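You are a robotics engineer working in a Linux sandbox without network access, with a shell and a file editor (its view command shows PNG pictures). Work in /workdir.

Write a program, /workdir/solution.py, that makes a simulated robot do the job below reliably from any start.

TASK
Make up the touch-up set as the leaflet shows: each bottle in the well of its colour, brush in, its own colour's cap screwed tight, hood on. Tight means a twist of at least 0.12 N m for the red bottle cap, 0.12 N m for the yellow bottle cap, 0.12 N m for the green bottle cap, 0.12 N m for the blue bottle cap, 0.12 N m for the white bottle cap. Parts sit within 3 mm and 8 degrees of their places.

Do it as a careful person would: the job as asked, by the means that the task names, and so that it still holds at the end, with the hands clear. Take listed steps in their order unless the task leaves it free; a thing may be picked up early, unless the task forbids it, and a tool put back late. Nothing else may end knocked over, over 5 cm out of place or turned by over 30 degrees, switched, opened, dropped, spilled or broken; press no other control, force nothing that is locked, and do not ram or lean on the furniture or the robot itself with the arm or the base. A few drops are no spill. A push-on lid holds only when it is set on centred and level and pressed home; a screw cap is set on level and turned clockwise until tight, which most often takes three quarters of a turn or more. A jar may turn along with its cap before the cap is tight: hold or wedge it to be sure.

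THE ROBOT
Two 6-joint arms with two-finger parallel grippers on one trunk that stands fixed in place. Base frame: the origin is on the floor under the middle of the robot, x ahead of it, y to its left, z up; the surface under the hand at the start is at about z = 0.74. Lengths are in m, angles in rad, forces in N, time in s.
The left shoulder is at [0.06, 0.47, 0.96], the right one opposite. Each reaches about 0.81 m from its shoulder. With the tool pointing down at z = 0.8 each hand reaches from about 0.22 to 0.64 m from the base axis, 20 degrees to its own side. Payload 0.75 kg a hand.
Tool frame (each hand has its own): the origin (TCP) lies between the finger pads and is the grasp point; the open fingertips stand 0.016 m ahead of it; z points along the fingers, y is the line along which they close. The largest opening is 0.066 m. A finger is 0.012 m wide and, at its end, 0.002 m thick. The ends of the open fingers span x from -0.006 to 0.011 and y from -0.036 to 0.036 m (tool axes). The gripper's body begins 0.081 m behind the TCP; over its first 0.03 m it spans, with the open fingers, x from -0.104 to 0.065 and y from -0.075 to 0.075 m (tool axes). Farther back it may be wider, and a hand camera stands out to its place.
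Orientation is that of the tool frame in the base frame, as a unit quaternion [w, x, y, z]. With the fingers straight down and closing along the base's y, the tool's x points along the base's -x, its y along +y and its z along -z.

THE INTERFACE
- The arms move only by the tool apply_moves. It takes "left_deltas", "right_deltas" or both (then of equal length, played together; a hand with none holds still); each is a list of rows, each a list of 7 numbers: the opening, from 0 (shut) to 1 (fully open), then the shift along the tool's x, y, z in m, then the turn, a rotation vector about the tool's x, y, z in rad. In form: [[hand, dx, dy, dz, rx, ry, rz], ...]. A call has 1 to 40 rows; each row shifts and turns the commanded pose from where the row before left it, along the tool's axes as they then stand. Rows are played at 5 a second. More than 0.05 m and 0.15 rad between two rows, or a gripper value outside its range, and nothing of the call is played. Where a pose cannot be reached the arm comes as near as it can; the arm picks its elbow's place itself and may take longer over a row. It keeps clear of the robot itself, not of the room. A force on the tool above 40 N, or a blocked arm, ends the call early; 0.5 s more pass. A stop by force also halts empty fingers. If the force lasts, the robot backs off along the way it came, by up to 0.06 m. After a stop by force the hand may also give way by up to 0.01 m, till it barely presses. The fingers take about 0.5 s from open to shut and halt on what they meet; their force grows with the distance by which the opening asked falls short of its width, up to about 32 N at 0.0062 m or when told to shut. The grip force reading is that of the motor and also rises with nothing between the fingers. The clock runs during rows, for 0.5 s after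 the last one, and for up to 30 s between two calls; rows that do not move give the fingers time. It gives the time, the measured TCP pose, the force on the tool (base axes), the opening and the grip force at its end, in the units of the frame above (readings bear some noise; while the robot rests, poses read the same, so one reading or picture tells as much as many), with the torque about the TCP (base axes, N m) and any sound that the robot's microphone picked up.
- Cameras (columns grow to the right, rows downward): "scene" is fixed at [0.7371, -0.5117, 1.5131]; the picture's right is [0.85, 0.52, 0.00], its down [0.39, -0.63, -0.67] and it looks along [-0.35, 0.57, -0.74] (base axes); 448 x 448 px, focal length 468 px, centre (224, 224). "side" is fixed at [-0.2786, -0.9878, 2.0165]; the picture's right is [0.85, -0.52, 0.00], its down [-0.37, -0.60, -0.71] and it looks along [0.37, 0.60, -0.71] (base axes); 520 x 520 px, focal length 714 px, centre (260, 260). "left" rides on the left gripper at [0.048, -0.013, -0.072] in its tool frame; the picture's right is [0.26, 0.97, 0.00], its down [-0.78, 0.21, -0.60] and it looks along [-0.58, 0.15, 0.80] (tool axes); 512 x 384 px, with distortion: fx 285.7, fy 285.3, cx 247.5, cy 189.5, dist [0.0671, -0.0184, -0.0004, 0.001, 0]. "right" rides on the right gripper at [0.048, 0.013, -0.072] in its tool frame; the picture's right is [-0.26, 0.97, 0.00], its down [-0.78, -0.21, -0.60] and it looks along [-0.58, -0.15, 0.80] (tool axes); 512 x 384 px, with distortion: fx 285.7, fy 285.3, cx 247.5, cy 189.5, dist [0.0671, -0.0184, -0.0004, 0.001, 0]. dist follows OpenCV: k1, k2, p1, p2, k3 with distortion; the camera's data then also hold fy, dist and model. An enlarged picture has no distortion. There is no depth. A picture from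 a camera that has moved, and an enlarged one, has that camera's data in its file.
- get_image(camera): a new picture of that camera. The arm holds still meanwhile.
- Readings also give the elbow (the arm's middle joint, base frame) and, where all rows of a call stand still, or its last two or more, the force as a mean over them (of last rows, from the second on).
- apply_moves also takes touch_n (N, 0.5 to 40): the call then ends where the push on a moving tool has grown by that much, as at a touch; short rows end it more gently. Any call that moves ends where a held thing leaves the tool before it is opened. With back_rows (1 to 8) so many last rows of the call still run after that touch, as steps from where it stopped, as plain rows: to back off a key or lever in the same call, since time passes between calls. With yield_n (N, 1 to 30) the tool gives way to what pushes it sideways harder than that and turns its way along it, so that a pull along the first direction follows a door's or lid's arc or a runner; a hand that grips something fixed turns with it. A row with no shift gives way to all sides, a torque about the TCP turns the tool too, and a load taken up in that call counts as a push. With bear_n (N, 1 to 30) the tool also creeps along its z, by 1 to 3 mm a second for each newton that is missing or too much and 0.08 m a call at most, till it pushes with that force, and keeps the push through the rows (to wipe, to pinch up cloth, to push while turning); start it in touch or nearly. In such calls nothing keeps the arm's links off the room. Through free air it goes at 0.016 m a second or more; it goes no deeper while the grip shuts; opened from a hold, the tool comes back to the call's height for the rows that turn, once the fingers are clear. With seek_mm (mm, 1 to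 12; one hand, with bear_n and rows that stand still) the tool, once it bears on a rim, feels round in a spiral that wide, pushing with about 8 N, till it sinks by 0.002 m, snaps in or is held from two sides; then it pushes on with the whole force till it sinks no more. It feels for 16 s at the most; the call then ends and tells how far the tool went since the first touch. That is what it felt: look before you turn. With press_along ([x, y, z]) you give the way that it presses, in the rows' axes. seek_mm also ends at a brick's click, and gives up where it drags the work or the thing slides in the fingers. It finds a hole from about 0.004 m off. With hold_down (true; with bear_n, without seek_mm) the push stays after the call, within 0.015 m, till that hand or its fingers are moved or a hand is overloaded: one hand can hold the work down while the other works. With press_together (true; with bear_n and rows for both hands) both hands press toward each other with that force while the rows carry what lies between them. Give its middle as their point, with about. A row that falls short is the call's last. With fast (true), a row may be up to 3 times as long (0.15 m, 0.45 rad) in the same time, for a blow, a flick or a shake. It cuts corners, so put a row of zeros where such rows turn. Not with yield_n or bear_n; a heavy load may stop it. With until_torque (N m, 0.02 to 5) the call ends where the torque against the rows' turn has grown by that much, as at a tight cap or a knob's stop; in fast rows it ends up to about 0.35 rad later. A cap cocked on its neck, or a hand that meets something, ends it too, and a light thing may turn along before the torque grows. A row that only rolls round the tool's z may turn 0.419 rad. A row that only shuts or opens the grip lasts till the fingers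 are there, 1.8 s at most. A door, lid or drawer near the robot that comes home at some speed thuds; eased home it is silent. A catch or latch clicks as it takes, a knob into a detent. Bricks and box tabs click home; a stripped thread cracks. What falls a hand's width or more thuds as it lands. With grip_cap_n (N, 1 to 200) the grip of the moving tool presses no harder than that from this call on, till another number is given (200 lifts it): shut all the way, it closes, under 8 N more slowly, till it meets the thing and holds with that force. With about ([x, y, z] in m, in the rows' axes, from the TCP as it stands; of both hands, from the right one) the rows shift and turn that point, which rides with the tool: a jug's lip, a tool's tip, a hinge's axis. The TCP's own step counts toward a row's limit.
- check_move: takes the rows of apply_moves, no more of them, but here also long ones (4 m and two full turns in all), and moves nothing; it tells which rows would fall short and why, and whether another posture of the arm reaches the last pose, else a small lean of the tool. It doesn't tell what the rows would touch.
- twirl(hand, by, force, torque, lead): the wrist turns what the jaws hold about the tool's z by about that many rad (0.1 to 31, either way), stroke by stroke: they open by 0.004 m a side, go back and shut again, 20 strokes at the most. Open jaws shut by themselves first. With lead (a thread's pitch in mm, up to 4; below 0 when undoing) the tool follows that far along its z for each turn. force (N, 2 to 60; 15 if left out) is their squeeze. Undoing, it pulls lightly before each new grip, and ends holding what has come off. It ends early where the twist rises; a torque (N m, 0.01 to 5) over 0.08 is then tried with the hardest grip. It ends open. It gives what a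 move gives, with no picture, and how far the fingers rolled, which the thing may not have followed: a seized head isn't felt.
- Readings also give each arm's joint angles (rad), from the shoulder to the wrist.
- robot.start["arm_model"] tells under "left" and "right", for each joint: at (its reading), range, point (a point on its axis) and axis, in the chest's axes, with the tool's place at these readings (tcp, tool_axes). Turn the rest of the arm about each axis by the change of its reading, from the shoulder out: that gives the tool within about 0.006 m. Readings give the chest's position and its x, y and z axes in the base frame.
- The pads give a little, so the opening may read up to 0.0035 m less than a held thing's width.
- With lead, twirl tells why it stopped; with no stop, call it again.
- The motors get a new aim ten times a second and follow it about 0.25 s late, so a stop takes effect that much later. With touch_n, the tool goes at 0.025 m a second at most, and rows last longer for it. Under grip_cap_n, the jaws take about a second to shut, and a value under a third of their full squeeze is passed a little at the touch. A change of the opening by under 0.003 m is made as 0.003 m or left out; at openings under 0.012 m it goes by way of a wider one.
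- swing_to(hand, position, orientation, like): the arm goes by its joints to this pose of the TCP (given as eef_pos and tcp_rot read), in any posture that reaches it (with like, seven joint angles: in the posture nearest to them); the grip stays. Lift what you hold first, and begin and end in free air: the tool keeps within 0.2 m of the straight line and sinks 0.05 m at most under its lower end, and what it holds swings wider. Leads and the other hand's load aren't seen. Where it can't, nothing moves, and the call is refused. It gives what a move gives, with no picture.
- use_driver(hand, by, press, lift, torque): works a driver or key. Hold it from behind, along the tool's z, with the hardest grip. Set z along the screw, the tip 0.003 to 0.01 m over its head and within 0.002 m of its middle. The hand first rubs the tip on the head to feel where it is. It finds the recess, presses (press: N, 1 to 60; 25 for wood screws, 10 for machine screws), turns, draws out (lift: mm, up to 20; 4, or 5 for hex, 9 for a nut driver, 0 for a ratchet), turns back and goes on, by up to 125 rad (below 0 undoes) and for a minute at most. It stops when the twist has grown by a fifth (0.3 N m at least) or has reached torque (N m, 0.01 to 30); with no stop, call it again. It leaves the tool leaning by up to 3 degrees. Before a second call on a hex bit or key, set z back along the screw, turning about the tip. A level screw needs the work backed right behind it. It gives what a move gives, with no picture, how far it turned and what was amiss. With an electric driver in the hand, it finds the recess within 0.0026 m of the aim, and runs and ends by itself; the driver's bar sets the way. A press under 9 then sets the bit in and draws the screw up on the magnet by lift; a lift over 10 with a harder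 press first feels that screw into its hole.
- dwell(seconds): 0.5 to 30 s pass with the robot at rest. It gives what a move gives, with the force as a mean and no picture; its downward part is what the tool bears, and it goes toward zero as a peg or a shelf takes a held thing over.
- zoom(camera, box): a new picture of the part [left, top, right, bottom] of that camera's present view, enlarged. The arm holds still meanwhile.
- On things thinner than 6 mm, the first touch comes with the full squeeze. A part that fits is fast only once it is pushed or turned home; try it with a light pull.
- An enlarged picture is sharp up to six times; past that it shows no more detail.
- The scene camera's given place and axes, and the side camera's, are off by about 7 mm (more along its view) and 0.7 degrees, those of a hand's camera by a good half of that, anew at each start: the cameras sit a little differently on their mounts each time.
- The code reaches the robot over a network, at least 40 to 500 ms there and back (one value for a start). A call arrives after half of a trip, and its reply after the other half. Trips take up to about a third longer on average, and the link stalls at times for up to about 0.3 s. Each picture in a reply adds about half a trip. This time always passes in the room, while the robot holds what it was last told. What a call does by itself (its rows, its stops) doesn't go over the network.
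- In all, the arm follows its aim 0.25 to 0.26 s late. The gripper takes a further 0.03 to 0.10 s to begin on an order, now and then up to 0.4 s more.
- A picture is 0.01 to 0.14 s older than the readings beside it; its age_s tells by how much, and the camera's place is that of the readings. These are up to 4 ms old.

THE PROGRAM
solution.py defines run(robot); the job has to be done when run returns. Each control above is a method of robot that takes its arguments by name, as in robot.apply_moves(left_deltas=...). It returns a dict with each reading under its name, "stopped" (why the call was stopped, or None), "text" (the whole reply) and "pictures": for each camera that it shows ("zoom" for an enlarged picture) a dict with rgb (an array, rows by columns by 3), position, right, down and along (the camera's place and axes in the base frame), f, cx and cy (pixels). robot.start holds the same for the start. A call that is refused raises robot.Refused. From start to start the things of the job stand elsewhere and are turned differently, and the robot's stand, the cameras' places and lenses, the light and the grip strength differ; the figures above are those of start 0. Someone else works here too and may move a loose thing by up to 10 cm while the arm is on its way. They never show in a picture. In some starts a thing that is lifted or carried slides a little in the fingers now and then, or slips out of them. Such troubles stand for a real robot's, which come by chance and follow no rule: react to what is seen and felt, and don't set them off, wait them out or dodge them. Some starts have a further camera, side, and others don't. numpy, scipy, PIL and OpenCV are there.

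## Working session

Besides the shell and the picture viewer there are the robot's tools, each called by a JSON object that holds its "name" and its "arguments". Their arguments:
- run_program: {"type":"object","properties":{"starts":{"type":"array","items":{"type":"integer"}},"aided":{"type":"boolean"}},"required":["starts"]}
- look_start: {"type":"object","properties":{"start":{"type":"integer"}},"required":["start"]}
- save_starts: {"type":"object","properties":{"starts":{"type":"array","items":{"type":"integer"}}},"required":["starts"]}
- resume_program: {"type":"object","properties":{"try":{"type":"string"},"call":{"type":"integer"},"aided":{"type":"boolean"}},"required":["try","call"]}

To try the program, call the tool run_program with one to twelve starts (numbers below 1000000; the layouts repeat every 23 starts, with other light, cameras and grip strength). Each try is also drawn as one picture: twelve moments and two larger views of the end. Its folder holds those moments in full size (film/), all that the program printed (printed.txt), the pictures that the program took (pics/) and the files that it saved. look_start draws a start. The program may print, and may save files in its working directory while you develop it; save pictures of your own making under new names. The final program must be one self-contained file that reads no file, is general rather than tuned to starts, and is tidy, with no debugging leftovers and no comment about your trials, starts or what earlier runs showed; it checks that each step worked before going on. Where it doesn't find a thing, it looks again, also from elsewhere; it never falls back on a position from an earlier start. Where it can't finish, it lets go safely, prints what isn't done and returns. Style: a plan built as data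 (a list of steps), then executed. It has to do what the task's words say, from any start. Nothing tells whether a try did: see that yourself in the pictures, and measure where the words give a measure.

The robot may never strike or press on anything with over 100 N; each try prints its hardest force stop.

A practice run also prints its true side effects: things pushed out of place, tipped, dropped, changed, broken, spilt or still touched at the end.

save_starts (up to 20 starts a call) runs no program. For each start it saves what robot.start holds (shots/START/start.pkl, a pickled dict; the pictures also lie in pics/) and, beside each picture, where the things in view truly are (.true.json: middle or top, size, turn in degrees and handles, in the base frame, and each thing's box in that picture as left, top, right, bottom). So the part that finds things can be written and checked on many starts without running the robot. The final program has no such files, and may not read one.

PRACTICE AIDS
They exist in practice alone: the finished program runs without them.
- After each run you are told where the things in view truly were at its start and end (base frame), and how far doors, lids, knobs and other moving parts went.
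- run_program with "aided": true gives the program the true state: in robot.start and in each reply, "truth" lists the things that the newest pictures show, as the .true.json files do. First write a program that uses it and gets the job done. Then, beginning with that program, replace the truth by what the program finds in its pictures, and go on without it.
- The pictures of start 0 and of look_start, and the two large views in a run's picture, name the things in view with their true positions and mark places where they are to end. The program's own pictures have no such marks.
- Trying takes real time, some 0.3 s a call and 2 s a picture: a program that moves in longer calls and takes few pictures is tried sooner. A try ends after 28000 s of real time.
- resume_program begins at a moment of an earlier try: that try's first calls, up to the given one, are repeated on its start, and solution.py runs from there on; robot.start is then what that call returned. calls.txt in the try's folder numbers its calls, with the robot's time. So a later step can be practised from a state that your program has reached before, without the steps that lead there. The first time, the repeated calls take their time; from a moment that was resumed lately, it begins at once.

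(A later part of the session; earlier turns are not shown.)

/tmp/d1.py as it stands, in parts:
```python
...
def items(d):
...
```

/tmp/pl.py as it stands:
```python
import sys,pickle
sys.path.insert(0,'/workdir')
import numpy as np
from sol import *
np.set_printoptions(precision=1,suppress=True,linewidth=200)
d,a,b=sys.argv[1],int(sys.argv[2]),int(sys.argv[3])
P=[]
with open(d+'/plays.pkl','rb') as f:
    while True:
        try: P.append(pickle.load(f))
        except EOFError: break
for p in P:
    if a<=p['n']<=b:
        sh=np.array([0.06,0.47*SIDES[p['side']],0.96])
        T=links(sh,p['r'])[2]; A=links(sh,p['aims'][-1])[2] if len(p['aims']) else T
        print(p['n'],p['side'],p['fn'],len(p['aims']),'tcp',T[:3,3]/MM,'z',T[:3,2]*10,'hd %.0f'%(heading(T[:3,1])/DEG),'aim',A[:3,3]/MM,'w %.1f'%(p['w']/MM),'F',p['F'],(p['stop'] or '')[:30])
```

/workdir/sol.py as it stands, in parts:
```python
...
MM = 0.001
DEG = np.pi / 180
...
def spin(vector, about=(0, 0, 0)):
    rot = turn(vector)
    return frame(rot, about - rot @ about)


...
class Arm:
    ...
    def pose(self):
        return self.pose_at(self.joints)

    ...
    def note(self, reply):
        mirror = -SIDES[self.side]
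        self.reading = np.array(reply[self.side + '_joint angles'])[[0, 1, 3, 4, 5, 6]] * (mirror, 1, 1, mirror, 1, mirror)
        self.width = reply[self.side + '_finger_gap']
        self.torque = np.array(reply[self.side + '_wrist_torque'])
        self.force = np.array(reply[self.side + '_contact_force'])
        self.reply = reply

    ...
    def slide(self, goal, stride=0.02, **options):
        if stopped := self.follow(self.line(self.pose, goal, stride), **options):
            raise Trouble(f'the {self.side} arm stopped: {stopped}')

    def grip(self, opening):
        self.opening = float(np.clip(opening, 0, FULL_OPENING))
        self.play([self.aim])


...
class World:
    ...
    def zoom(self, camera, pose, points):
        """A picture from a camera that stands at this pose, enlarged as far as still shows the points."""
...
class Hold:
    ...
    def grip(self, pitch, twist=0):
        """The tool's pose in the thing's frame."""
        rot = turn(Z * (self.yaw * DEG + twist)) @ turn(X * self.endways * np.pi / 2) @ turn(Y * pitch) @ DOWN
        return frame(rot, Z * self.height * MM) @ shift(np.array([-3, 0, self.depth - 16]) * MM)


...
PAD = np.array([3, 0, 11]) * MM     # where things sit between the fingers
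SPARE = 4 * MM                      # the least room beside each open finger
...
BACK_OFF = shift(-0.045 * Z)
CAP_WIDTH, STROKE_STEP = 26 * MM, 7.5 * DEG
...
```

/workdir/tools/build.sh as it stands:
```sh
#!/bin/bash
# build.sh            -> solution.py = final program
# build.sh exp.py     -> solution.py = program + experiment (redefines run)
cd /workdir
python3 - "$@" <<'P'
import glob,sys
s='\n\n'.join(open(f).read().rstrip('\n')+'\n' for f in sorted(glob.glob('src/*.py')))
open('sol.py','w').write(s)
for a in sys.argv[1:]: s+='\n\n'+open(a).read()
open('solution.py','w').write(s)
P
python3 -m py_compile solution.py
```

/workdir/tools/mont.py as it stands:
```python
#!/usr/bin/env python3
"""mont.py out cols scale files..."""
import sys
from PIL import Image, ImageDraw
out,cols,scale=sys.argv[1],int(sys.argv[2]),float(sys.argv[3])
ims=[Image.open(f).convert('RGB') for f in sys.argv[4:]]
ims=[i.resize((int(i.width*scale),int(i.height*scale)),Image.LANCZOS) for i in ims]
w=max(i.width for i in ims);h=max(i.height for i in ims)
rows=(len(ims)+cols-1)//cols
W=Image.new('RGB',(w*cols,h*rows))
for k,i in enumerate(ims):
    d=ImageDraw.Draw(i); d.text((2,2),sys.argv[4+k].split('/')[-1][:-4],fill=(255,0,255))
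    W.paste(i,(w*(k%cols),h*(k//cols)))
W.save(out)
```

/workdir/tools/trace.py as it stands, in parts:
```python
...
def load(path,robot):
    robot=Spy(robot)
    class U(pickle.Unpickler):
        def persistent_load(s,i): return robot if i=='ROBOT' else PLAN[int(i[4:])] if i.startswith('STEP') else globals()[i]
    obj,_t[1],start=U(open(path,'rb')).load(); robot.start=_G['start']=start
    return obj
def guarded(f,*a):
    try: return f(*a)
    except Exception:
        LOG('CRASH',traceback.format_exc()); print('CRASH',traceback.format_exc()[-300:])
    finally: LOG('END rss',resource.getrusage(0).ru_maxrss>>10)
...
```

{"name": "resume_program", "arguments": {"try": "042_start314", "call": 695, "aided": true}}

```text
start 314: the program ran to its end; ended at 1494 s after 17 calls; force stops 0; side effects: none; picture: runs/043_start314/film.png
truly, at the start (base frame, m): red touch-up bottle middle [0.38, 0.388, 0.78], turned -65.0 degrees; brush insert middle [0.35, 0.284, 0.76], turned 88.0 degrees; yellow touch-up bottle middle [0.403, 0.336, 0.78], turned -83.0 degrees; brush insert middle [0.637, 0.288, 0.76], turned 161.0 degrees; green touch-up bottle middle [0.603, 0.346, 0.78], turned -96.0 degrees; brush insert middle [0.467, -0.034, 0.76], turned -152.0 degrees; blue touch-up bottle middle [0.611, 0.465, 0.78], turned 135.0 degrees; brush insert middle [0.525, -0.044, 0.76], turned 40.0 degrees; white touch-up bottle middle [0.47, 0.263, 0.78], turned -1.0 degrees; brush insert middle [0.356, -0.193, 0.76], turned -81.0 degrees; clear hood middle [0.545, -0.204, 0.801], turned 179.0 degrees; red bottle cap middle [0.538, -0.12, 0.765], turned -179.0 degrees; yellow bottle cap middle [0.59, -0.136, 0.765], turned 150.0 degrees; green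 bottle cap middle [0.45, -0.103, 0.765], turned 141.0 degrees; blue bottle cap middle [0.575, -0.077, 0.765], turned 145.0 degrees; white bottle cap middle [0.351, -0.152, 0.765], turned -112.0 degrees
truly, at the end (base frame, m): red touch-up bottle middle [0.604, 0.246, 0.767], turned -85.0 degrees; brush insert middle [0.533, 0.03, 0.806], turned 35.0 degrees; yellow touch-up bottle middle [0.534, 0.181, 0.792], turned -91.0 degrees; brush insert middle [0.535, 0.182, 0.806], turned 71.0 degrees; green touch-up bottle middle [0.534, 0.131, 0.792], turned -90.0 degrees; brush insert middle [0.535, 0.13, 0.806], turned 32.0 degrees; blue touch-up bottle middle [0.534, 0.081, 0.792], turned -88.0 degrees; brush insert middle [0.607, 0.233, 0.768], turned -167.0 degrees; white touch-up bottle middle [0.533, 0.031, 0.792], turned -90.0 degrees; brush insert middle [0.533, 0.08, 0.806], turned 158.0 degrees; clear hood middle [0.545, -0.204, 0.801], turned 179.0 degrees; red bottle cap middle [0.611, 0.215, 0.767], turned 13.0 degrees; yellow bottle cap middle [0.534, 0.181, 0.824], turned -123.0 degrees; green bottle cap middle [0.534, 0.131, 0.824], turned 37.0 degrees; blue bottle cap middle [0.534, 0.081, 0.824], turned 153.0 degrees; white bottle cap middle [0.533, 0.031, 0.824], turned -60.0 degrees
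shut t0.0 red touch [0.534, 0.23, 0.793] t0 red bottl [0.534, 0.231, 0.824] t0
open t0.0 red touch [0.533, 0.232, 0.794] t4 red bottl [0.531, 0.232, 0.825] t4
waited t0.0 red touch [0.533, 0.232, 0.794] t4 red bottl [0.531, 0.232, 0.825] t4
aimed t0.0 red touch [0.533, 0.232, 0.794] t4 red bottl [0.53, 0.232, 0.825] t4
0.0342 [ 1.   0.4 -4.7] up1 t0.0 red touch [0.533, 0.232, 0.808] t1 red bottl [0.532, 0.232, 0.84] t1
0.0342 [ 1.6 -1.7 -3.4] up2 t0.0 red touch [0.533, 0.23, 0.81] t11 red bottl [0.537, 0.226, 0.841] t11
0.0342 [ 2.3 -1.2 -2.9] up3 t0.0 red touch [0.604, 0.246, 0.767] t90 red bottl [0.611, 0.215, 0.767] t90
0.0342 [ 1.   0.1 -4.7] up4 t0.0 red touch [0.604, 0.246, 0.767] t90 red bottl [0.611, 0.215, 0.767] t90
end t0.0 red touch [0.604, 0.246, 0.767] t90 red bottl [0.611, 0.215, 0.767] t90
```

```bash
cd /workdir; python3 tools/mont.py /tmp/m.png 3 1 runs/043_start314/x_{shut,open,aimed,up1,up2,up3}.jpg; python3 /tmp/pl.py runs/042_start314 663 679 | cut -c1-170; python3 /tmp/pl.py runs/038_start276 866 884 | cut -c1-170
```

```text
664 left ['follow', 'slide', 'screw_cap'] 4 tcp [537.1 236.  847. ] z [ -0.1   0.2 -10. ] hd 163 aim [537.9 236.3 847.2] w 33.6 F [ 1.2 -1.7  2.7] 
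665 left ['grip', 'stroke', 'wind'] 1 tcp [536.7 236.2 845.3] z [ -0.1   0.2 -10. ] hd 163 aim [537.9 236.3 847.2] w 24.3 F [ 1.  -0.2  5.2] 
665 left ['follow', 'stroke', 'wind'] 0 tcp [536.7 236.2 845.3] z [ -0.1   0.2 -10. ] hd 163 aim [536.7 236.2 845.3] w 24.3 F [ 1.  -0.2  5.2] 
666 left ['follow', 'stroke', 'wind'] 27 tcp [533.6 230.7 843.7] z [ -0.1   0.2 -10. ] hd -39 aim [534.5 226.1 862.3] w 24.3 F [ 6.7 -1.5  0.3] 
667 left ['grip', 'stroke', 'wind'] 1 tcp [533.6 230.7 843.7] z [ -0.1   0.2 -10. ] hd -39 aim [534.5 226.1 862.3] w 34.2 F [-0.1 -0.3  0.5] 
668 left ['follow', 'regrip', 'wind'] 26 tcp [538.2 235.  844.5] z [ -0.1   0.2 -10. ] hd 163 aim [542.8 234.8 871.8] w 34.2 F [11.7 -5.4 -2.4] 
669 left ['grip', 'stroke', 'wind'] 1 tcp [538.8 235.6 845.6] z [ -0.1   0.2 -10. ] hd 164 aim [542.8 234.8 871.8] w 25.0 F [ 4.7 -1.6  0.3] 
669 left ['follow', 'stroke', 'wind'] 0 tcp [538.8 235.6 845.6] z [ -0.1   0.2 -10. ] hd 164 aim [538.8 235.6 845.6] w 25.0 F [ 4.7 -1.6  0.3] 
670 left ['follow', 'stroke', 'wind'] 27 tcp [533.4 229.6 842.2] z [ -0.1   0.2 -10. ] hd -39 aim [534.5 226.1 861. ] w 24.6 F [ 9.6 -3.6  3.1] 
671 left ['grip', 'stroke', 'wind'] 1 tcp [533.9 229.6 842.2] z [ -0.1   0.2 -10. ] hd -39 aim [534.5 226.1 861. ] w 33.6 F [ 0.1  0.2 -0.1] 
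672 left ['follow', 'regrip', 'wind'] 26 tcp [539.4 236.  843.5] z [ -0.1   0.2 -10. ] hd 163 aim [542.7 234.5 870.4] w 33.6 F [ 3.8 -1.2 -2.9] 
673 left ['grip', 'stroke', 'wind'] 1 tcp [539.1 235.3 844. ] z [ -0.1   0.1 -10. ] hd 164 aim [542.7 234.5 870.4] w 24.6 F [ 9.3 -4.8  0. ] 
673 left ['follow', 'stroke', 'wind'] 0 tcp [539.1 235.3 844. ] z [ -0.1   0.1 -10. ] hd 164 aim [539.1 235.3 844. ] w 24.6 F [ 9.3 -4.8  0. ] 
674 left ['follow', 'stroke', 'wind'] 27 tcp [534.  229.3 841.1] z [ -0.1   0.2 -10. ] hd -39 aim [535.1 227.1 859.6] w 24.3 F [-0.5  1.   0.4] 
675 left ['grip', 'stroke', 'wind'] 1 tcp [533.8 229.3 840.6] z [ -0.1   0.2 -10. ] hd -39 aim [535.1 227.1 859.6] w 34.2 F [ 7.9 -4.2  0.1] 
676 left ['follow', 'regrip', 'wind'] 27 tcp [537.7 233.8 842. ] z [ -0.1   0.1 -10. ] hd 163 aim [542.  232.9 869.1] w 34.2 F [11.8 -5.7 -2.2] 
677 left ['grip', 'stroke', 'wind'] 1 tcp [537.6 234.7 842. ] z [ -0.1   0.1 -10. ] hd 164 aim [542.  232.9 869.1] w 24.6 F [ 3.9 -2.1 -0.1] 
677 left ['follow', 'stroke', 'wind'] 0 tcp [537.6 234.7 842. ] z [ -0.1   0.1 -10. ] hd 164 aim [537.6 234.7 842. ] w 24.6 F [ 3.9 -2.1 -0.1] 
678 left ['follow', 'stroke', 'wind'] 27 tcp [534.1 228.3 839.1] z [ -0.1   0.2 -10. ] hd -34 aim [535.2 227.1 858.3] w 24.6 F [-1.9  1.   0.7] stopped in row 28 (left ha
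679 left ['grip', 'stroke', 'wind'] 1 tcp [534.2 228.3 839.6] z [ -0.1   0.2 -10. ] hd -34 aim [534.1 228.3 839.1] w 34.6 F [ 0.5 -0.2 -0.2] 
866 right ['follow', 'stroke', 'wind'] 20 tcp [482.8 -68.6 839.7] z [ 2.3 -1.1 -9.7] hd 62 aim [486.1 -68.6 845.8] w 24.8 F [-7.  -9.4  0.6] 
867 right ['grip', 'stroke', 'wind'] 1 tcp [483.  -68.4 839.2] z [ 2.3 -1.1 -9.7] hd 62 aim [486.1 -68.6 845.8] w 34.8 F [6.2 5.9 0.5] 
868 right ['follow', 'regrip', 'wind'] 19 tcp [484.7 -71.2 839.8] z [-1.2  2.4 -9.6] hd -149 aim [488.6 -70.  847.9] w 34.8 F [-10.3  -7.5   0. ] 
869 right ['grip', 'stroke', 'wind'] 1 tcp [485.2 -70.2 839.7] z [-1.2  2.4 -9.6] hd -149 aim [488.6 -70.  847.9] w 24.4 F [-1.3 -1.4  2. ] 
869 right ['follow', 'stroke', 'wind'] 0 tcp [485.2 -70.2 839.7] z [-1.2  2.4 -9.6] hd -149 aim [485.2 -70.2 839.7] w 24.4 F [-1.3 -1.4  2. ] 
870 right ['follow', 'stroke', 'wind'] 20 tcp [482.9 -70.6 839.5] z [ 1.1  2.6 -9.6] hd 160 aim [486.1 -68.5 844.9] w 24.1 F [-4.4 -4.4 -2.1] stopped in row 8 (right hand
871 right ['grip', 'stroke', 'wind'] 1 tcp [482.4 -71.7 839.3] z [ 1.   2.5 -9.6] hd 160 aim [482.9 -70.6 839.5] w 34.0 F [-6.2 -3.7 -1. ] 
873 right ['follow', 'regrip', 'wind'] 2 tcp [485.8 -73.4 839.6] z [ 0.7  2.7 -9.6] hd 166 aim [489.2 -67.3 871.4] w 34.0 F [ 9.5  8.1 -2.4] 
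874 right ['grip', 'stroke', 'wind'] 1 tcp [485.3 -72.7 840.2] z [ 0.7  2.7 -9.6] hd 166 aim [489.2 -67.3 871.4] w 24.4 F [3.6 3.3 0. ] 
875 right ['follow', 'stroke', 'wind'] 6 tcp [486.4 -72.1 840.1] z [-1.1  2.4 -9.6] hd -150 aim [488.6 -70.2 847.3] w 24.4 F [-8.6 -6.6  0.3] 
876 right ['follow', 'stroke', 'wind'] 12 tcp [484.5 -71.7 841.2] z [ 0.8  2.6 -9.6] hd 165 aim [486.6 -67.9 846. ] w 24.4 F [-3.2 -2.2 -1.3] stopped in row 7 (right hand
877 right ['grip', 'stroke', 'wind'] 1 tcp [483.8 -71.7 841.2] z [ 0.8  2.7 -9.6] hd 165 aim [484.5 -71.7 841.2] w 34.4 F [-4.  -2.6 -0.3] 
879 right ['follow', 'regrip', 'wind'] 6 tcp [487.  -70.9 838.3] z [-1.2  2.4 -9.6] hd -149 aim [488.7 -69.9 847.8] w 34.4 F [2.7 2.1 2.1] 
880 right ['grip', 'stroke', 'wind'] 1 tcp [486.7 -71.1 838.9] z [-1.3  2.4 -9.6] hd -149 aim [488.7 -69.9 847.8] w 24.4 F [-10.8  -8.   -0.3] 
880 right ['follow', 'stroke', 'wind'] 0 tcp [486.7 -71.1 838.9] z [-1.3  2.4 -9.6] hd -149 aim [486.7 -71.1 838.9] w 24.4 F [-10.8  -8.   -0.3] 
881 right ['follow', 'stroke', 'wind'] 6 tcp [484.4 -71.6 841.4] z [-0.4  2.7 -9.6] hd -167 aim [488.8 -66.9 870.4] w 24.1 F [-8.8 -5.7 -1.2] stopped in row 4 (right hand
882 right ['grip', 'stroke', 'wind'] 1 tcp [484.8 -72.1 841.8] z [-0.4  2.7 -9.6] hd -167 aim [484.4 -71.6 841.4] w 34.0 F [-4.8 -2.8 -0.6] 
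884 right ['follow', 'slide', 'screw_cap'] 4 tcp [486.3 -84.  885.5] z [-0.4  2.7 -9.6] hd -167 aim [492.  -81.4 920. ] w 34.0 F [ 0.   0.5 -4.9] 
```

View /tmp/m.png

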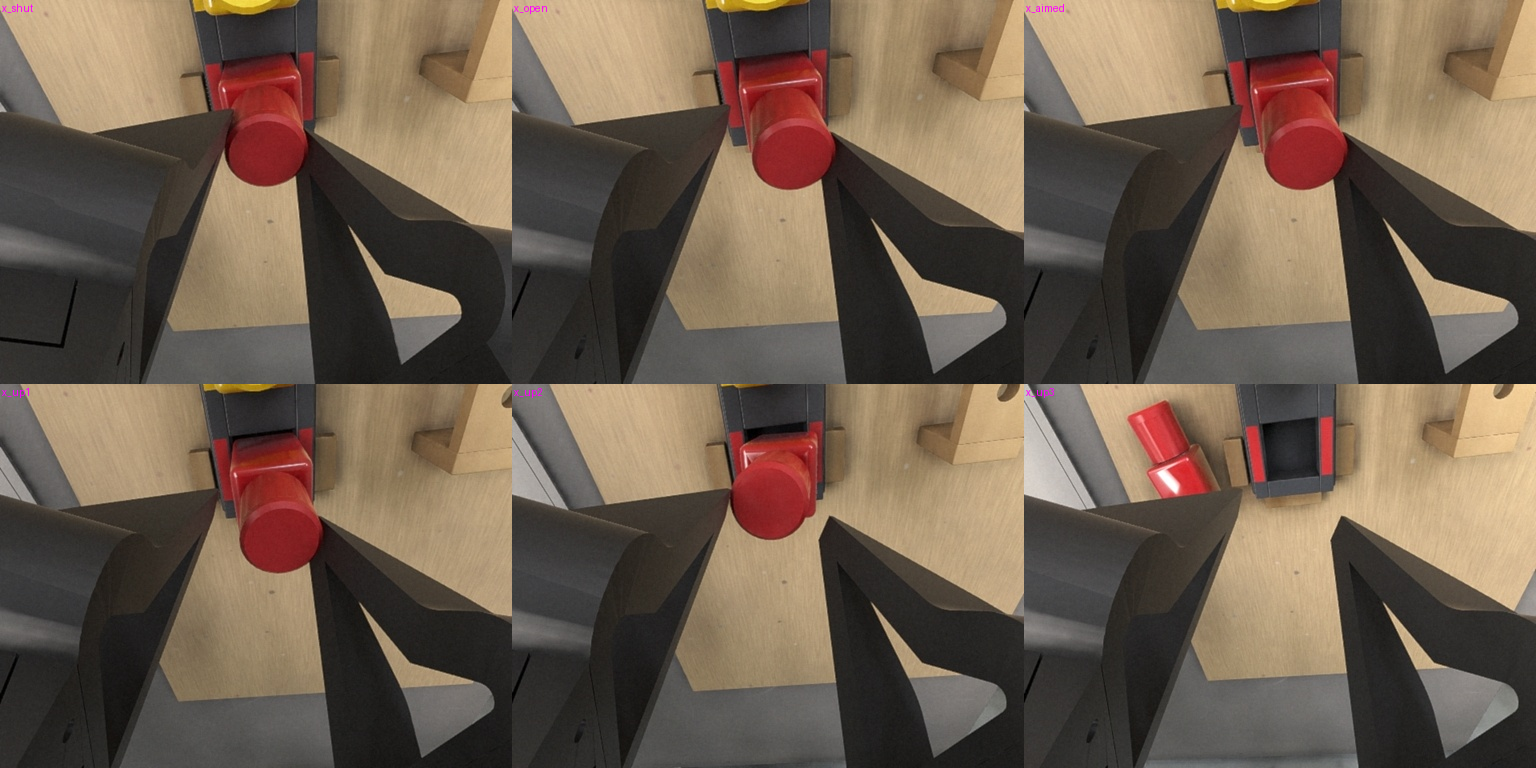

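```bash
cd /workdir; cat > /tmp/e31.py <<'EOF'
def show(robot,tag):
    r=robot.zoom(camera='left',box=[0,0,512,384])
    t={x['name']:x for x in r['truth']}
    print(tag,*['%s t%d y%d'%(v['centre'],v['tilt'],v['yaw']) for k,v in t.items() if k.startswith('red bottle')],end=' | ')
def exp(robot):
    world,done=load('/workdir/runs/042_start314/ck/0630.pkl',robot); robot=world.robot; arm=world.arms['left']
    arm.note(robot.r.start); arm.aim,arm.aim_known,arm.lean=arm.reading,False,np.zeros(6); arm.opening=0
    arm.grip(CAP_WIDTH+2*SPARE); show(robot,'open')
    p=arm.pose
    if V==1:
        for k in (1,2,3,4):
            arm.slide(p@spin(Z*k*10*DEG,PAD)); show(robot,'roll%d'%k)
    if V==2:
        for k in (4,8,12):
            arm.grip(CAP_WIDTH+2*SPARE+k*MM); show(robot,'wider%d'%k)
    arm.slide(arm.pose@BACK_OFF); show(robot,'end')
def run(robot):
    _G['start']=None; guarded(exp,robot)
V=1
EOF
tools/build.sh tools/trace.py /tmp/e31.py
```

```text
(no output)
```

{"name": "resume_program", "arguments": {"try": "042_start314", "call": 695, "aided": true}}

```text
start 314: the program ran to its end; ended at 1490 s after 13 calls; force stops 0; side effects: none; picture: runs/044_start314/film.png
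truly, at the start (base frame, m): red touch-up bottle middle [0.38, 0.388, 0.78], turned -65.0 degrees; brush insert middle [0.35, 0.284, 0.76], turned 88.0 degrees; yellow touch-up bottle middle [0.403, 0.336, 0.78], turned -83.0 degrees; brush insert middle [0.637, 0.288, 0.76], turned 161.0 degrees; green touch-up bottle middle [0.603, 0.346, 0.78], turned -96.0 degrees; brush insert middle [0.467, -0.034, 0.76], turned -152.0 degrees; blue touch-up bottle middle [0.611, 0.465, 0.78], turned 135.0 degrees; brush insert middle [0.525, -0.044, 0.76], turned 40.0 degrees; white touch-up bottle middle [0.47, 0.263, 0.78], turned -1.0 degrees; brush insert middle [0.356, -0.193, 0.76], turned -81.0 degrees; clear hood middle [0.545, -0.204, 0.801], turned 179.0 degrees; red bottle cap middle [0.538, -0.12, 0.765], turned -179.0 degrees; yellow bottle cap middle [0.59, -0.136, 0.765], turned 150.0 degrees; green bottle cap middle [0.45, -0.103, 0.765], turned 141.0 degrees; blue bottle cap middle [0.575, -0.077, 0.765], turned 145.0 degrees; white bottle cap middle [0.351, -0.152, 0.765], turned -112.0 degrees
truly, at the end (base frame, m): red touch-up bottle middle [0.535, 0.23, 0.792], turned -90.0 degrees; yellow touch-up bottle middle [0.534, 0.181, 0.792], turned -91.0 degrees; green touch-up bottle middle [0.534, 0.131, 0.792], turned -90.0 degrees; blue touch-up bottle middle [0.534, 0.081, 0.792], turned -88.0 degrees; white touch-up bottle middle [0.533, 0.031, 0.792], turned -90.0 degrees; clear hood middle [0.545, -0.204, 0.801], turned 179.0 degrees; red bottle cap middle [0.535, 0.23, 0.824], turned -155.0 degrees; yellow bottle cap middle [0.534, 0.181, 0.824], turned -123.0 degrees; green bottle cap middle [0.534, 0.131, 0.824], turned 37.0 degrees; blue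 bottle cap middle [0.534, 0.081, 0.824], turned 153.0 degrees; white bottle cap middle [0.533, 0.031, 0.824], turned -60.0 degrees; touch-up case middle [0.534, 0.131, 0.767], turned -90.0 degrees; touch-up work board middle [0.495, 0.13, 0.768], turned -90.0 degrees; leaflet middle [0.787, 0.172, 0.873], turned -88.0 degrees
open [0.531, 0.232, 0.825] t4 y-155 | roll1 [0.535, 0.23, 0.824] t0 y-155 | roll2 [0.535, 0.23, 0.824] t0 y-155 | roll3 [0.535, 0.23, 0.824] t0 y-155 | roll4 [0.535, 0.23, 0.824] t0 y-155 | end [0.535, 0.23, 0.824] t0 y-155 |
```

```bash
cd /workdir; sed -i 's/^V=1/V=2/' /tmp/e31.py; tools/build.sh tools/trace.py /tmp/e31.py
```

```text
(no output)
```

{"name": "resume_program", "arguments": {"try": "042_start314", "call": 695, "aided": true}}

```text
start 314: the program ran to its end; ended at 1490 s after 11 calls; force stops 0; side effects: none; picture: runs/045_start314/film.png
truly, at the start (base frame, m): red touch-up bottle middle [0.38, 0.388, 0.78], turned -65.0 degrees; brush insert middle [0.35, 0.284, 0.76], turned 88.0 degrees; yellow touch-up bottle middle [0.403, 0.336, 0.78], turned -83.0 degrees; brush insert middle [0.637, 0.288, 0.76], turned 161.0 degrees; green touch-up bottle middle [0.603, 0.346, 0.78], turned -96.0 degrees; brush insert middle [0.467, -0.034, 0.76], turned -152.0 degrees; blue touch-up bottle middle [0.611, 0.465, 0.78], turned 135.0 degrees; brush insert middle [0.525, -0.044, 0.76], turned 40.0 degrees; white touch-up bottle middle [0.47, 0.263, 0.78], turned -1.0 degrees; brush insert middle [0.356, -0.193, 0.76], turned -81.0 degrees; clear hood middle [0.545, -0.204, 0.801], turned 179.0 degrees; red bottle cap middle [0.538, -0.12, 0.765], turned -179.0 degrees; yellow bottle cap middle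 [0.59, -0.136, 0.765], turned 150.0 degrees; green bottle cap middle [0.45, -0.103, 0.765], turned 141.0 degrees; blue bottle cap middle [0.575, -0.077, 0.765], turned 145.0 degrees; white bottle cap middle [0.351, -0.152, 0.765], turned -112.0 degrees
truly, at the end (base frame, m): red touch-up bottle middle [0.534, 0.23, 0.792], turned -89.0 degrees; yellow touch-up bottle middle [0.534, 0.181, 0.792], turned -91.0 degrees; green touch-up bottle middle [0.534, 0.131, 0.792], turned -90.0 degrees; blue touch-up bottle middle [0.534, 0.081, 0.792], turned -88.0 degrees; white touch-up bottle middle [0.533, 0.031, 0.792], turned -90.0 degrees; clear hood middle [0.545, -0.204, 0.801], turned 179.0 degrees; red bottle cap middle [0.534, 0.23, 0.824], turned -154.0 degrees; yellow bottle cap middle [0.534, 0.181, 0.824], turned -123.0 degrees; green bottle cap middle [0.534, 0.131, 0.824], turned 37.0 degrees; blue bottle cap middle [0.534, 0.081, 0.824], turned 153.0 degrees; white bottle cap middle [0.533, 0.031, 0.824], turned -60.0 degrees; touch-up case middle [0.534, 0.131, 0.767], turned -90.0 degrees; touch-up work board middle [0.495, 0.13, 0.768], turned -90.0 degrees; leaflet middle [0.787, 0.172, 0.873], turned -88.0 degrees
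open [0.531, 0.232, 0.825] t4 y-155 | wider4 [0.534, 0.23, 0.824] t0 y-154 | wider8 [0.534, 0.23, 0.824] t0 y-154 | wider12 [0.534, 0.23, 0.824] t0 y-154 | end [0.534, 0.23, 0.824] t0 y-154 |
```

```bash
cd /workdir; wc -l src/*.py; cat tools/build.sh; cat src/90_job.py
```

```text
    21 src/00_head.py
   135 src/10_geometry.py
   110 src/20_shapes.py
   259 src/30_vision.py
   204 src/40_arm.py
    76 src/50_calibration.py
   251 src/60_world.py
   239 src/62_finding.py
    56 src/63_marks.py
   106 src/65_survey.py
   219 src/70_plan.py
   189 src/80_hands.py
   339 src/90_job.py
  2204 total
#!/bin/bash
# build.sh            -> solution.py = final program
# build.sh exp.py     -> solution.py = program + experiment (redefines run)
cd /workdir
python3 - "$@" <<'P'
import glob,sys
s='\n\n'.join(open(f).read().rstrip('\n')+'\n' for f in sorted(glob.glob('src/*.py')))
open('sol.py','w').write(s)
for a in sys.argv[1:]: s+='\n\n'+open(a).read()
open('solution.py','w').write(s)
P
python3 -m py_compile solution.py
# ---------------------------------------------------------------- the steps of the job

SEATS = {'bottle': 10, 'brush': 23.2, 'cap': 42, 'hood': 31}        # heights of the middles over the tray's top, mm
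LET_GO = {'bottle': 0, 'brush': 0.002, 'cap': 0.005, 'hood': 0}     # how far over its seat each kind is let go
FEELERS = np.array([(0, 0, 0), (0, 0, 0), (0, 2, 0), (0, -2, 0), (2, 0, 0), (-2, 0, 0), (3, 3, 0), (-3, -3, 0), (3, -3, 0), (-3, 3, 0)]) * MM
# The hood's way down: its height (mm), how far the low wall stands out from the tray (mm), and its tip (degrees).
HOOD_WAY = [(36, 2, 6), (25, 3.5, 11), (14, 3.5, 11), (14, -5, 11), (11, -5, 0), (-1.5, 0, 0)]
HOOD_PLAY = (8, 9, (3, 0.7))                # for `locate`: the hood may ride high and tilted on the tray
THREAD_PITCH = 2.4 * MM
PRESS, BEAR = -0.5 * Z, -7 * Z              # N: to set a thing down, and to keep a bottle in its well under the cap


def seat_of(world, kind, well):
    """Where a thing belongs. A bottle's label, on its -y side, faces the robot."""
    y = 0 if kind == 'hood' else (COLOURS.index(well) - 2) * WELL_PITCH
    seat = world.tray @ frame(turn(Z * -np.pi / 2 * (kind == 'bottle')), np.array([0, y, SEATS[kind]]) * MM)
    if kind in ('brush', 'cap'):
        seat[:2, 3] = carry(world.at_well('bottle', well).pose, 0.028 * Z)[:2]
    return seat


def take_bearings(world, arm, well, end):
    """Look at the held thing and at what it goes onto. Returns the pose in which to let it go."""
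    kind = arm.held.kind
    sight_load(world, arm)
    world.calibration.settle()
    world.sight_tray(world.look(arm))
    if kind in ('brush', 'cap'):
        bottle = world.at_well('bottle', well)
        locate(world, bottle, [look_at(world, arm, bottle)], 2)
    return frame(end[:3, :3], seat_of(world, kind, well)[:3, 3] + Z * LET_GO[kind])


def steer(arm, pose, **options):
    """Bring the held thing to a pose. Returns by how much it is off."""
    arm.slide(pose @ inv(arm.held.in_hand), 0.008, **options)
    miss = (arm.pose @ arm.held.in_hand)[:3, 3] - pose[:3, 3]
    TRACE('steer', None, (), f'z {(pose[2, 3] - TRAY_Z) / MM - SEATS[arm.held.kind]:.0f} miss {(miss / MM).round(1)} F {arm.force}')
    return miss


def lower(world, arm, well, end, play=0.0045):
    """Lower the held thing straight down to within `play` of its place, which is returned.
    Where it lands on a rim, it is lifted and tried again a little to one side."""
    thing, trim = arm.held, 0 * Z
    mouth = MOUTHS[thing.kind]
    for feeler in FEELERS:
        goal = take_bearings(world, arm, well, end)
        trim -= 0.4 * (steer(arm, shift(trim + feeler + Z * (mouth + 0.005)) @ goal) + trim) * (1, 1, 0)
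        for height, allowed in ((mouth - 0.008, 0.0045), (-0.0015, play)):
            short = steer(arm, shift(trim + feeler + Z * height) @ goal, force=PRESS)[2]
            if short > allowed + 0.003 * (arm.force[2] < 6):
                break
        else:
            return goal
        steer(arm, shift(trim + feeler + Z * (max(height + short, mouth) + 0.02)) @ goal)
    raise Trouble(f'the {thing.name} would not go in')


def lower_cap(world, arm, well, end):
    """Lower a cap over the brush; where it then rides on the neck's rim, circle it in. It is not lifted, as it may have caught."""
    goal, cap = lower(world, arm, well, end, 0.011), arm.held
    spiral = [shift(level(0.9 * k) * 0.004 * (1 - k / 22) - 0.001 * Z) @ goal @ inv(cap.in_hand) for k in range(23)]
    for _ in range(3):
        TRACE('cap', None, (), ((arm.pose @ cap.in_hand)[:3, 3] - goal[:3, 3]).round(4) / MM)
        if (arm.pose @ cap.in_hand)[2, 3] > goal[2, 3] + 0.0022 and (stopped := arm.follow(arm.joints_at(spiral), force=PRESS)):
            raise Trouble(f'the {arm.side} arm stopped: {stopped}')


def lower_hood(world, arm, well, end):
    """Tip the hood, let one long wall down beside the tray, draw it against the tray, level the hood and set it down."""
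    hood = arm.held

    def way(goal, side):
        seat = frame(world.tray[:3, :3], goal[:3, 3])
        return [seat @ shift(np.array([side * out, 0, height]) * MM) @ spin(Y * side * tip * DEG, np.array([side * 26, 0, -49.5]) * MM)
                @ inv(seat) @ goal for height, out, tip in HOOD_WAY]

    for _ in range(2):
        goal = take_bearings(world, arm, well, end)
        steer(arm, raised(goal, 0.04))
        first, second, *between, last = min(way(goal, 1), way(goal, -1), key=lambda poses: posture_cost(arm, poses[2] @ inv(hood.in_hand)))
        steer(arm, first)
        trim = -0.6 * steer(arm, second)
        for pose in between:
            steer(arm, shift(trim) @ pose)
        if steer(arm, shift(trim * (1, 1, 0)) @ last, force=PRESS)[2] < 0.0115:
            return
        steer(arm, raised(goal, 0.045))
    raise Trouble('the hood would not go on')


def is_seated(world, thing, well, views):
    """Whether the views show a thing at rest in its seat, or a cap on its way there."""
    seat, bottle = seat_of(world, thing.kind, well), world.at_well('bottle', well)
    if not views or thing.kind == 'brush' and any(mouth_shows(view, bottle.pose, [], 27.8, 7.5) > 1 for view in views):
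        return False
    for height in (LET_GO['cap'], 0) if thing.kind == 'cap' else (0,):
        thing.pose = raised(seat, height)
        seen = locate(world, thing, views, 3, *HOOD_PLAY * (thing.kind == 'hood'))
        if seen and length(gap(raised(seat, height), thing.pose)[:3] * (0.6, 0.6, 1)) < 3.5 * MM:
            return True
    return False


def check_seat(world, arm, thing, well):
    """Look whether a thing is in its seat: from where the hand is, and in doubt from two sides."""
    core = carry(seat_of(world, thing.kind, well), CORES[thing.kind] * MM * Z)
    plain = thing.kind != 'hood' and is_seated(world, thing, well, [look_at(world, arm, thing)])
    if not plain and not is_seated(world, thing, well, world.close_views(core, 45)):
        raise Trouble(f'the {thing.name} is not in its place')


def bring(world, thing, well, set_in=lower):
    """Fetch a thing, set it into its seat, let go and look whether it is there."""
    seat = seat_of(world, thing.kind, well)
    make_way(world, thing, seat)
    arm, end = fetch(world, thing, raised(seat, LET_GO[thing.kind]))
    world.travel(arm, raised(end, MOUTHS[thing.kind] + 0.025) @ inv(thing.in_hand))
    set_in(world, arm, well, end)
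    release(world, arm)
    check_seat(world, arm, thing, well)
    thing.home = well


def the(world, kind, colour):
    for thing in world.things:
        if (thing.kind, thing.colour) == (kind, colour):
            return thing
    raise Trouble(f'found no {colour} {kind}')


def seat_bottle(world, well):
    bottle = the(world, 'bottle', well)
    for _ in range(4):
        if not bottle.home or bottle.pose[0, 1] < 0.9:
            bring(world, bottle, well)
        if not bottle.oriented:
            orient(world, bottle, [])
        if bottle.pose[0, 1] > 0.9:
            if bottle.capped:
                inspect(world, well)
            return
    raise Trouble(f'the label of the {bottle.name} is not at the front')


def seat_brush(world, well):
    if not world.at_well('brush', well):
        brushes, seat = [thing for thing in world.loose() if thing.kind == 'brush'], seat_of(world, 'brush', well)
        if not brushes:
            raise Trouble('found no brush')
        bring(world, min(brushes, key=lambda brush: effort(world, brush, seat)), well)


def stroke(world, arm, cap, grips, torque=5.0, first=0):
    """Take hold of a cap at the grip `first`, turn it back to the beginning of the grips and then through them, following its thread,
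    till the twist has grown by `torque`; then let go. Returns the clockwise angle gained, and whether the twist ended the stroke."""
    arm.grip(0)
    if abs(arm.width - CAP_WIDTH + 0.0015) > 0.002:
        raise Trouble(f'lost the grip on the {cap.name}')
    way, before = np.sign(wrap(heading(grips[0][:3, 1]) - heading(grips[1][:3, 1]))), heading(arm.pose[:3, 1])
    lead = np.array([shift(Z * way * THREAD_PITCH * (first - k) * STROKE_STEP / (2 * np.pi)) for k in range(len(grips))])
    path = arm.joints_at(lead @ cap.pose @ grips)
    arm.follow(path[:first][::-1], force=BEAR)
    stopped = arm.follow(path[1:], force=BEAR, until_torque=torque)
    angle = wrap(before - heading(arm.pose[:3, 1]) - 2 * way) + 2 * way
    TRACE('stroke', None, (), f'{angle / DEG:.0f} of {(len(grips) - 1) * 7.5} from {first} {stopped and stopped[:40]} w {arm.width / MM:.1f} T {arm.torque} F {arm.force} h {(cap.at[2] - TRAY_Z) / MM - 42:.1f}')
    arm.grip(CAP_WIDTH + 2 * SPARE)
    cap.pose = raised(cap.pose, max(-THREAD_PITCH * angle / (2 * np.pi), seat_of(world, 'cap', cap.home)[2, 3] - cap.at[2]))
    return angle, stopped is not None and 'torque' in stopped


def wind(world, arm, cap, grips):
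    """Turn a cap, stroke by stroke, till its twist stops the hand four times running. It may bind short of its seat:
    so after the first two stops it is eased and tightened afresh, and after the third it is tried as it stands.
    A cap that binds while it still stands high is once turned back a whole stroke."""
    def regrip(now, then):
        arm.follow(arm.joints_at(cap.pose @ grips[np.linspace(now, then, abs(now - then) + 1).round().astype(int)]))

    turned, stops, stalls, first, turned_back = 0.0, 0, 0, 0, False
    while turned < 9 * np.pi:
        angle, twisted = stroke(world, arm, cap, grips[:first + 6] if stops else grips, 0.2 if stops else 0.14, first)
        stalled, now = twisted and angle < 30 * DEG, int(np.clip(first + angle / STROKE_STEP, 1, len(grips))) - 1
        turned, stops, stalls = turned + max(angle, 2 * STROKE_STEP), twisted * (stops + 1), stalls + stalled
        if not (stalled and (stops > 3 or stalls > 5)):
            first = min({1: 6, 2: 3}.get(stops, 0), len(grips) - 3)
            regrip(now, first)
        elif turned_back or cap.at[2] < seat_of(world, 'cap', cap.home)[2, 3] + 0.003:
            return
        else:
            regrip(now, len(grips) - 1)
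            stroke(world, arm, cap, grips[::-1])
            stops, stalls, first, turned_back = 0, 0, 0, True
    raise Trouble(f'the {cap.name} would not tighten')


def screw_cap(world, well):
    cap = the(world, 'cap', well)
    if not cap.home:
        bring(world, cap, well, lower_cap)
    arm, grips = plan_strokes(world, cap)
    world.use(arm)
    arm.opening = CAP_WIDTH + 2 * SPARE
    world.travel(arm, cap.pose @ grips[0] @ BACK_OFF)
    locate(world, cap, [look_at(world, arm, cap)], 3)
    TRACE('strokes', None, (), f'{arm.side} {len(grips)} tilt {np.arccos(-grips[0][2, 2]) / DEG:.0f}')
    arm.slide(cap.pose @ grips[0])
    world.wound.add(well)
    wind(world, arm, cap, grips)
    arm.slide(arm.pose @ BACK_OFF)
    check_seat(world, arm, cap, well)
    cap.pose = seat_of(world, 'cap', well)


def seat_hood(world, well):
    hood = the(world, 'hood', 'dark')
    if not hood.home:
        bring(world, hood, well, lower_hood)


def level_hood(world):
    """Set the hood down on a free spot, as it may have come to lean on something."""
    hood = the(world, 'hood', 'dark')
    if not hood.home:
        put_down(world, *fetch(world, hood))


def expect(world, kind, colour, well):
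    """Enter a thing in the world's list as if it had just been let go in its seat."""
    world.things.append(Thing(kind, colour, raised(seat_of(world, kind, well), LET_GO[kind]), home=well))
    return world.things[-1]


def sits_askew(world, cap, views):
    """Whether the views show a cap cocked on its bottle. Turning it will set it right."""
    cap.pose = upright = raised(seat_of(world, 'cap', cap.home), LET_GO['cap'])
    seen = locate(world, cap, views, 4, 8, 3, (8, 8))
    cap.pose = upright
    return seen


def inspect_well(world, well, views):
    bottle, cap = expect(world, 'bottle', well, well), expect(world, 'cap', well, well)     # a cap would hide the neck
    if not is_seated(world, bottle, well, views):
        del world.things[-2:]
    elif is_seated(world, cap, well, views) or sits_askew(world, cap, views):
        expect(world, 'brush', 'white', well)
    else:
        world.things.pop()
        if not is_seated(world, expect(world, 'brush', 'white', well), well, views):
            world.things.pop()


def inspect_tray(world, well, views):
    hood = expect(world, 'hood', 'dark', well)
    if not is_seated(world, hood, well, views):
        hood.home = None
        rides = locate(world, hood, views, 8, *HOOD_PLAY) and hood.at[2] > seat_of(world, 'hood', well)[2, 3] - 0.004
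        if not rides:
            world.things.pop()


def inspect(world, well):
    """Look what stands at a well, or over the tray, and put the world's list right."""
    views = world.close_views(carry(seat_of(world, 'hood' if well == 'tray' else 'bottle', well), Z * 0.03), 55)
    world.things = [thing for thing in world.things if thing.home != well]
    (inspect_tray if well == 'tray' else inspect_well)(world, well, views)


def recover(world, well):
    """After a step has gone wrong: empty the hands and see afresh where everything is."""
    for arm in world.arms.values():
        free_hand(world, arm)
    world.things, world.unexplored = [thing for thing in world.things if thing.home], [ALL_THINGS]
    inspect(world, well)
    survey(world)


# ---------------------------------------------------------------- the plan

@dataclass(frozen=True)
class Step:
    stage: int                  # as the leaflet orders them
    words: str
    action: object
    kind: str
    well: str
    remedy: object = None       # what to do before trying it again


WELLS = ('green', 'blue', 'yellow', 'white', 'red')     # from the middle outward
PLAN = [*(Step(1, f'{well} bottle into its well', seat_bottle, 'bottle', well) for well in WELLS),
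        *(Step(2, f'a brush into the {well} bottle', seat_brush, 'brush', well) for well in WELLS),
        *(Step(3, f'{well} cap screwed tight', screw_cap, 'cap', well) for well in WELLS),
        Step(4, 'hood on', seat_hood, 'hood', 'tray', level_hood)]
TRIES = 5


def next_step(done, failures):
    """The step to take now: of the earliest stage, the one that has failed least, if all that goes under it is done."""
    ready = [step for step in PLAN if step not in done and failures[step] < TRIES
             and all(other in done for other in PLAN if other.stage < step.stage and step.well in (other.well, 'tray'))]
    return min(ready, key=lambda step: (step.stage, failures[step]), default=None)


def carry_out(world, done):
    setbacks, failures = (Trouble, world.robot.Refused), collections.Counter()
    while step := next_step(done, failures):
        TRACE('step', None, (), step.words)
        try:
            if step.remedy and failures[step]:
                step.remedy(world)
            step.action(world, step.well)
            done.add(step)
        except setbacks as setback:
            print(f'{step.words}: {setback}')
            TRACE('TROUBLE', None, (), f'{step.words}: {setback}')
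            failures[step] += 1
            for _ in range(3):
                with contextlib.suppress(*setbacks):
                    recover(world, step.well)
                    break
            done -= {other for other in done if not world.at_well(other.kind, other.well)}


def run(robot):
    world, done = World(robot), set()
    try:
        set_up(world)
        survey(world)
        carry_out(world, done)
    except (Trouble, robot.Refused) as setback:
        print(f'Had to stop: {setback}')
    for arm in world.arms.values():
        with contextlib.suppress(Trouble, robot.Refused):
            free_hand(world, arm)
            world.park(arm)
    left = [step.words for step in PLAN if step not in done]
    print('Not done: ' + '; '.join(left) if left else 'All done.')
```

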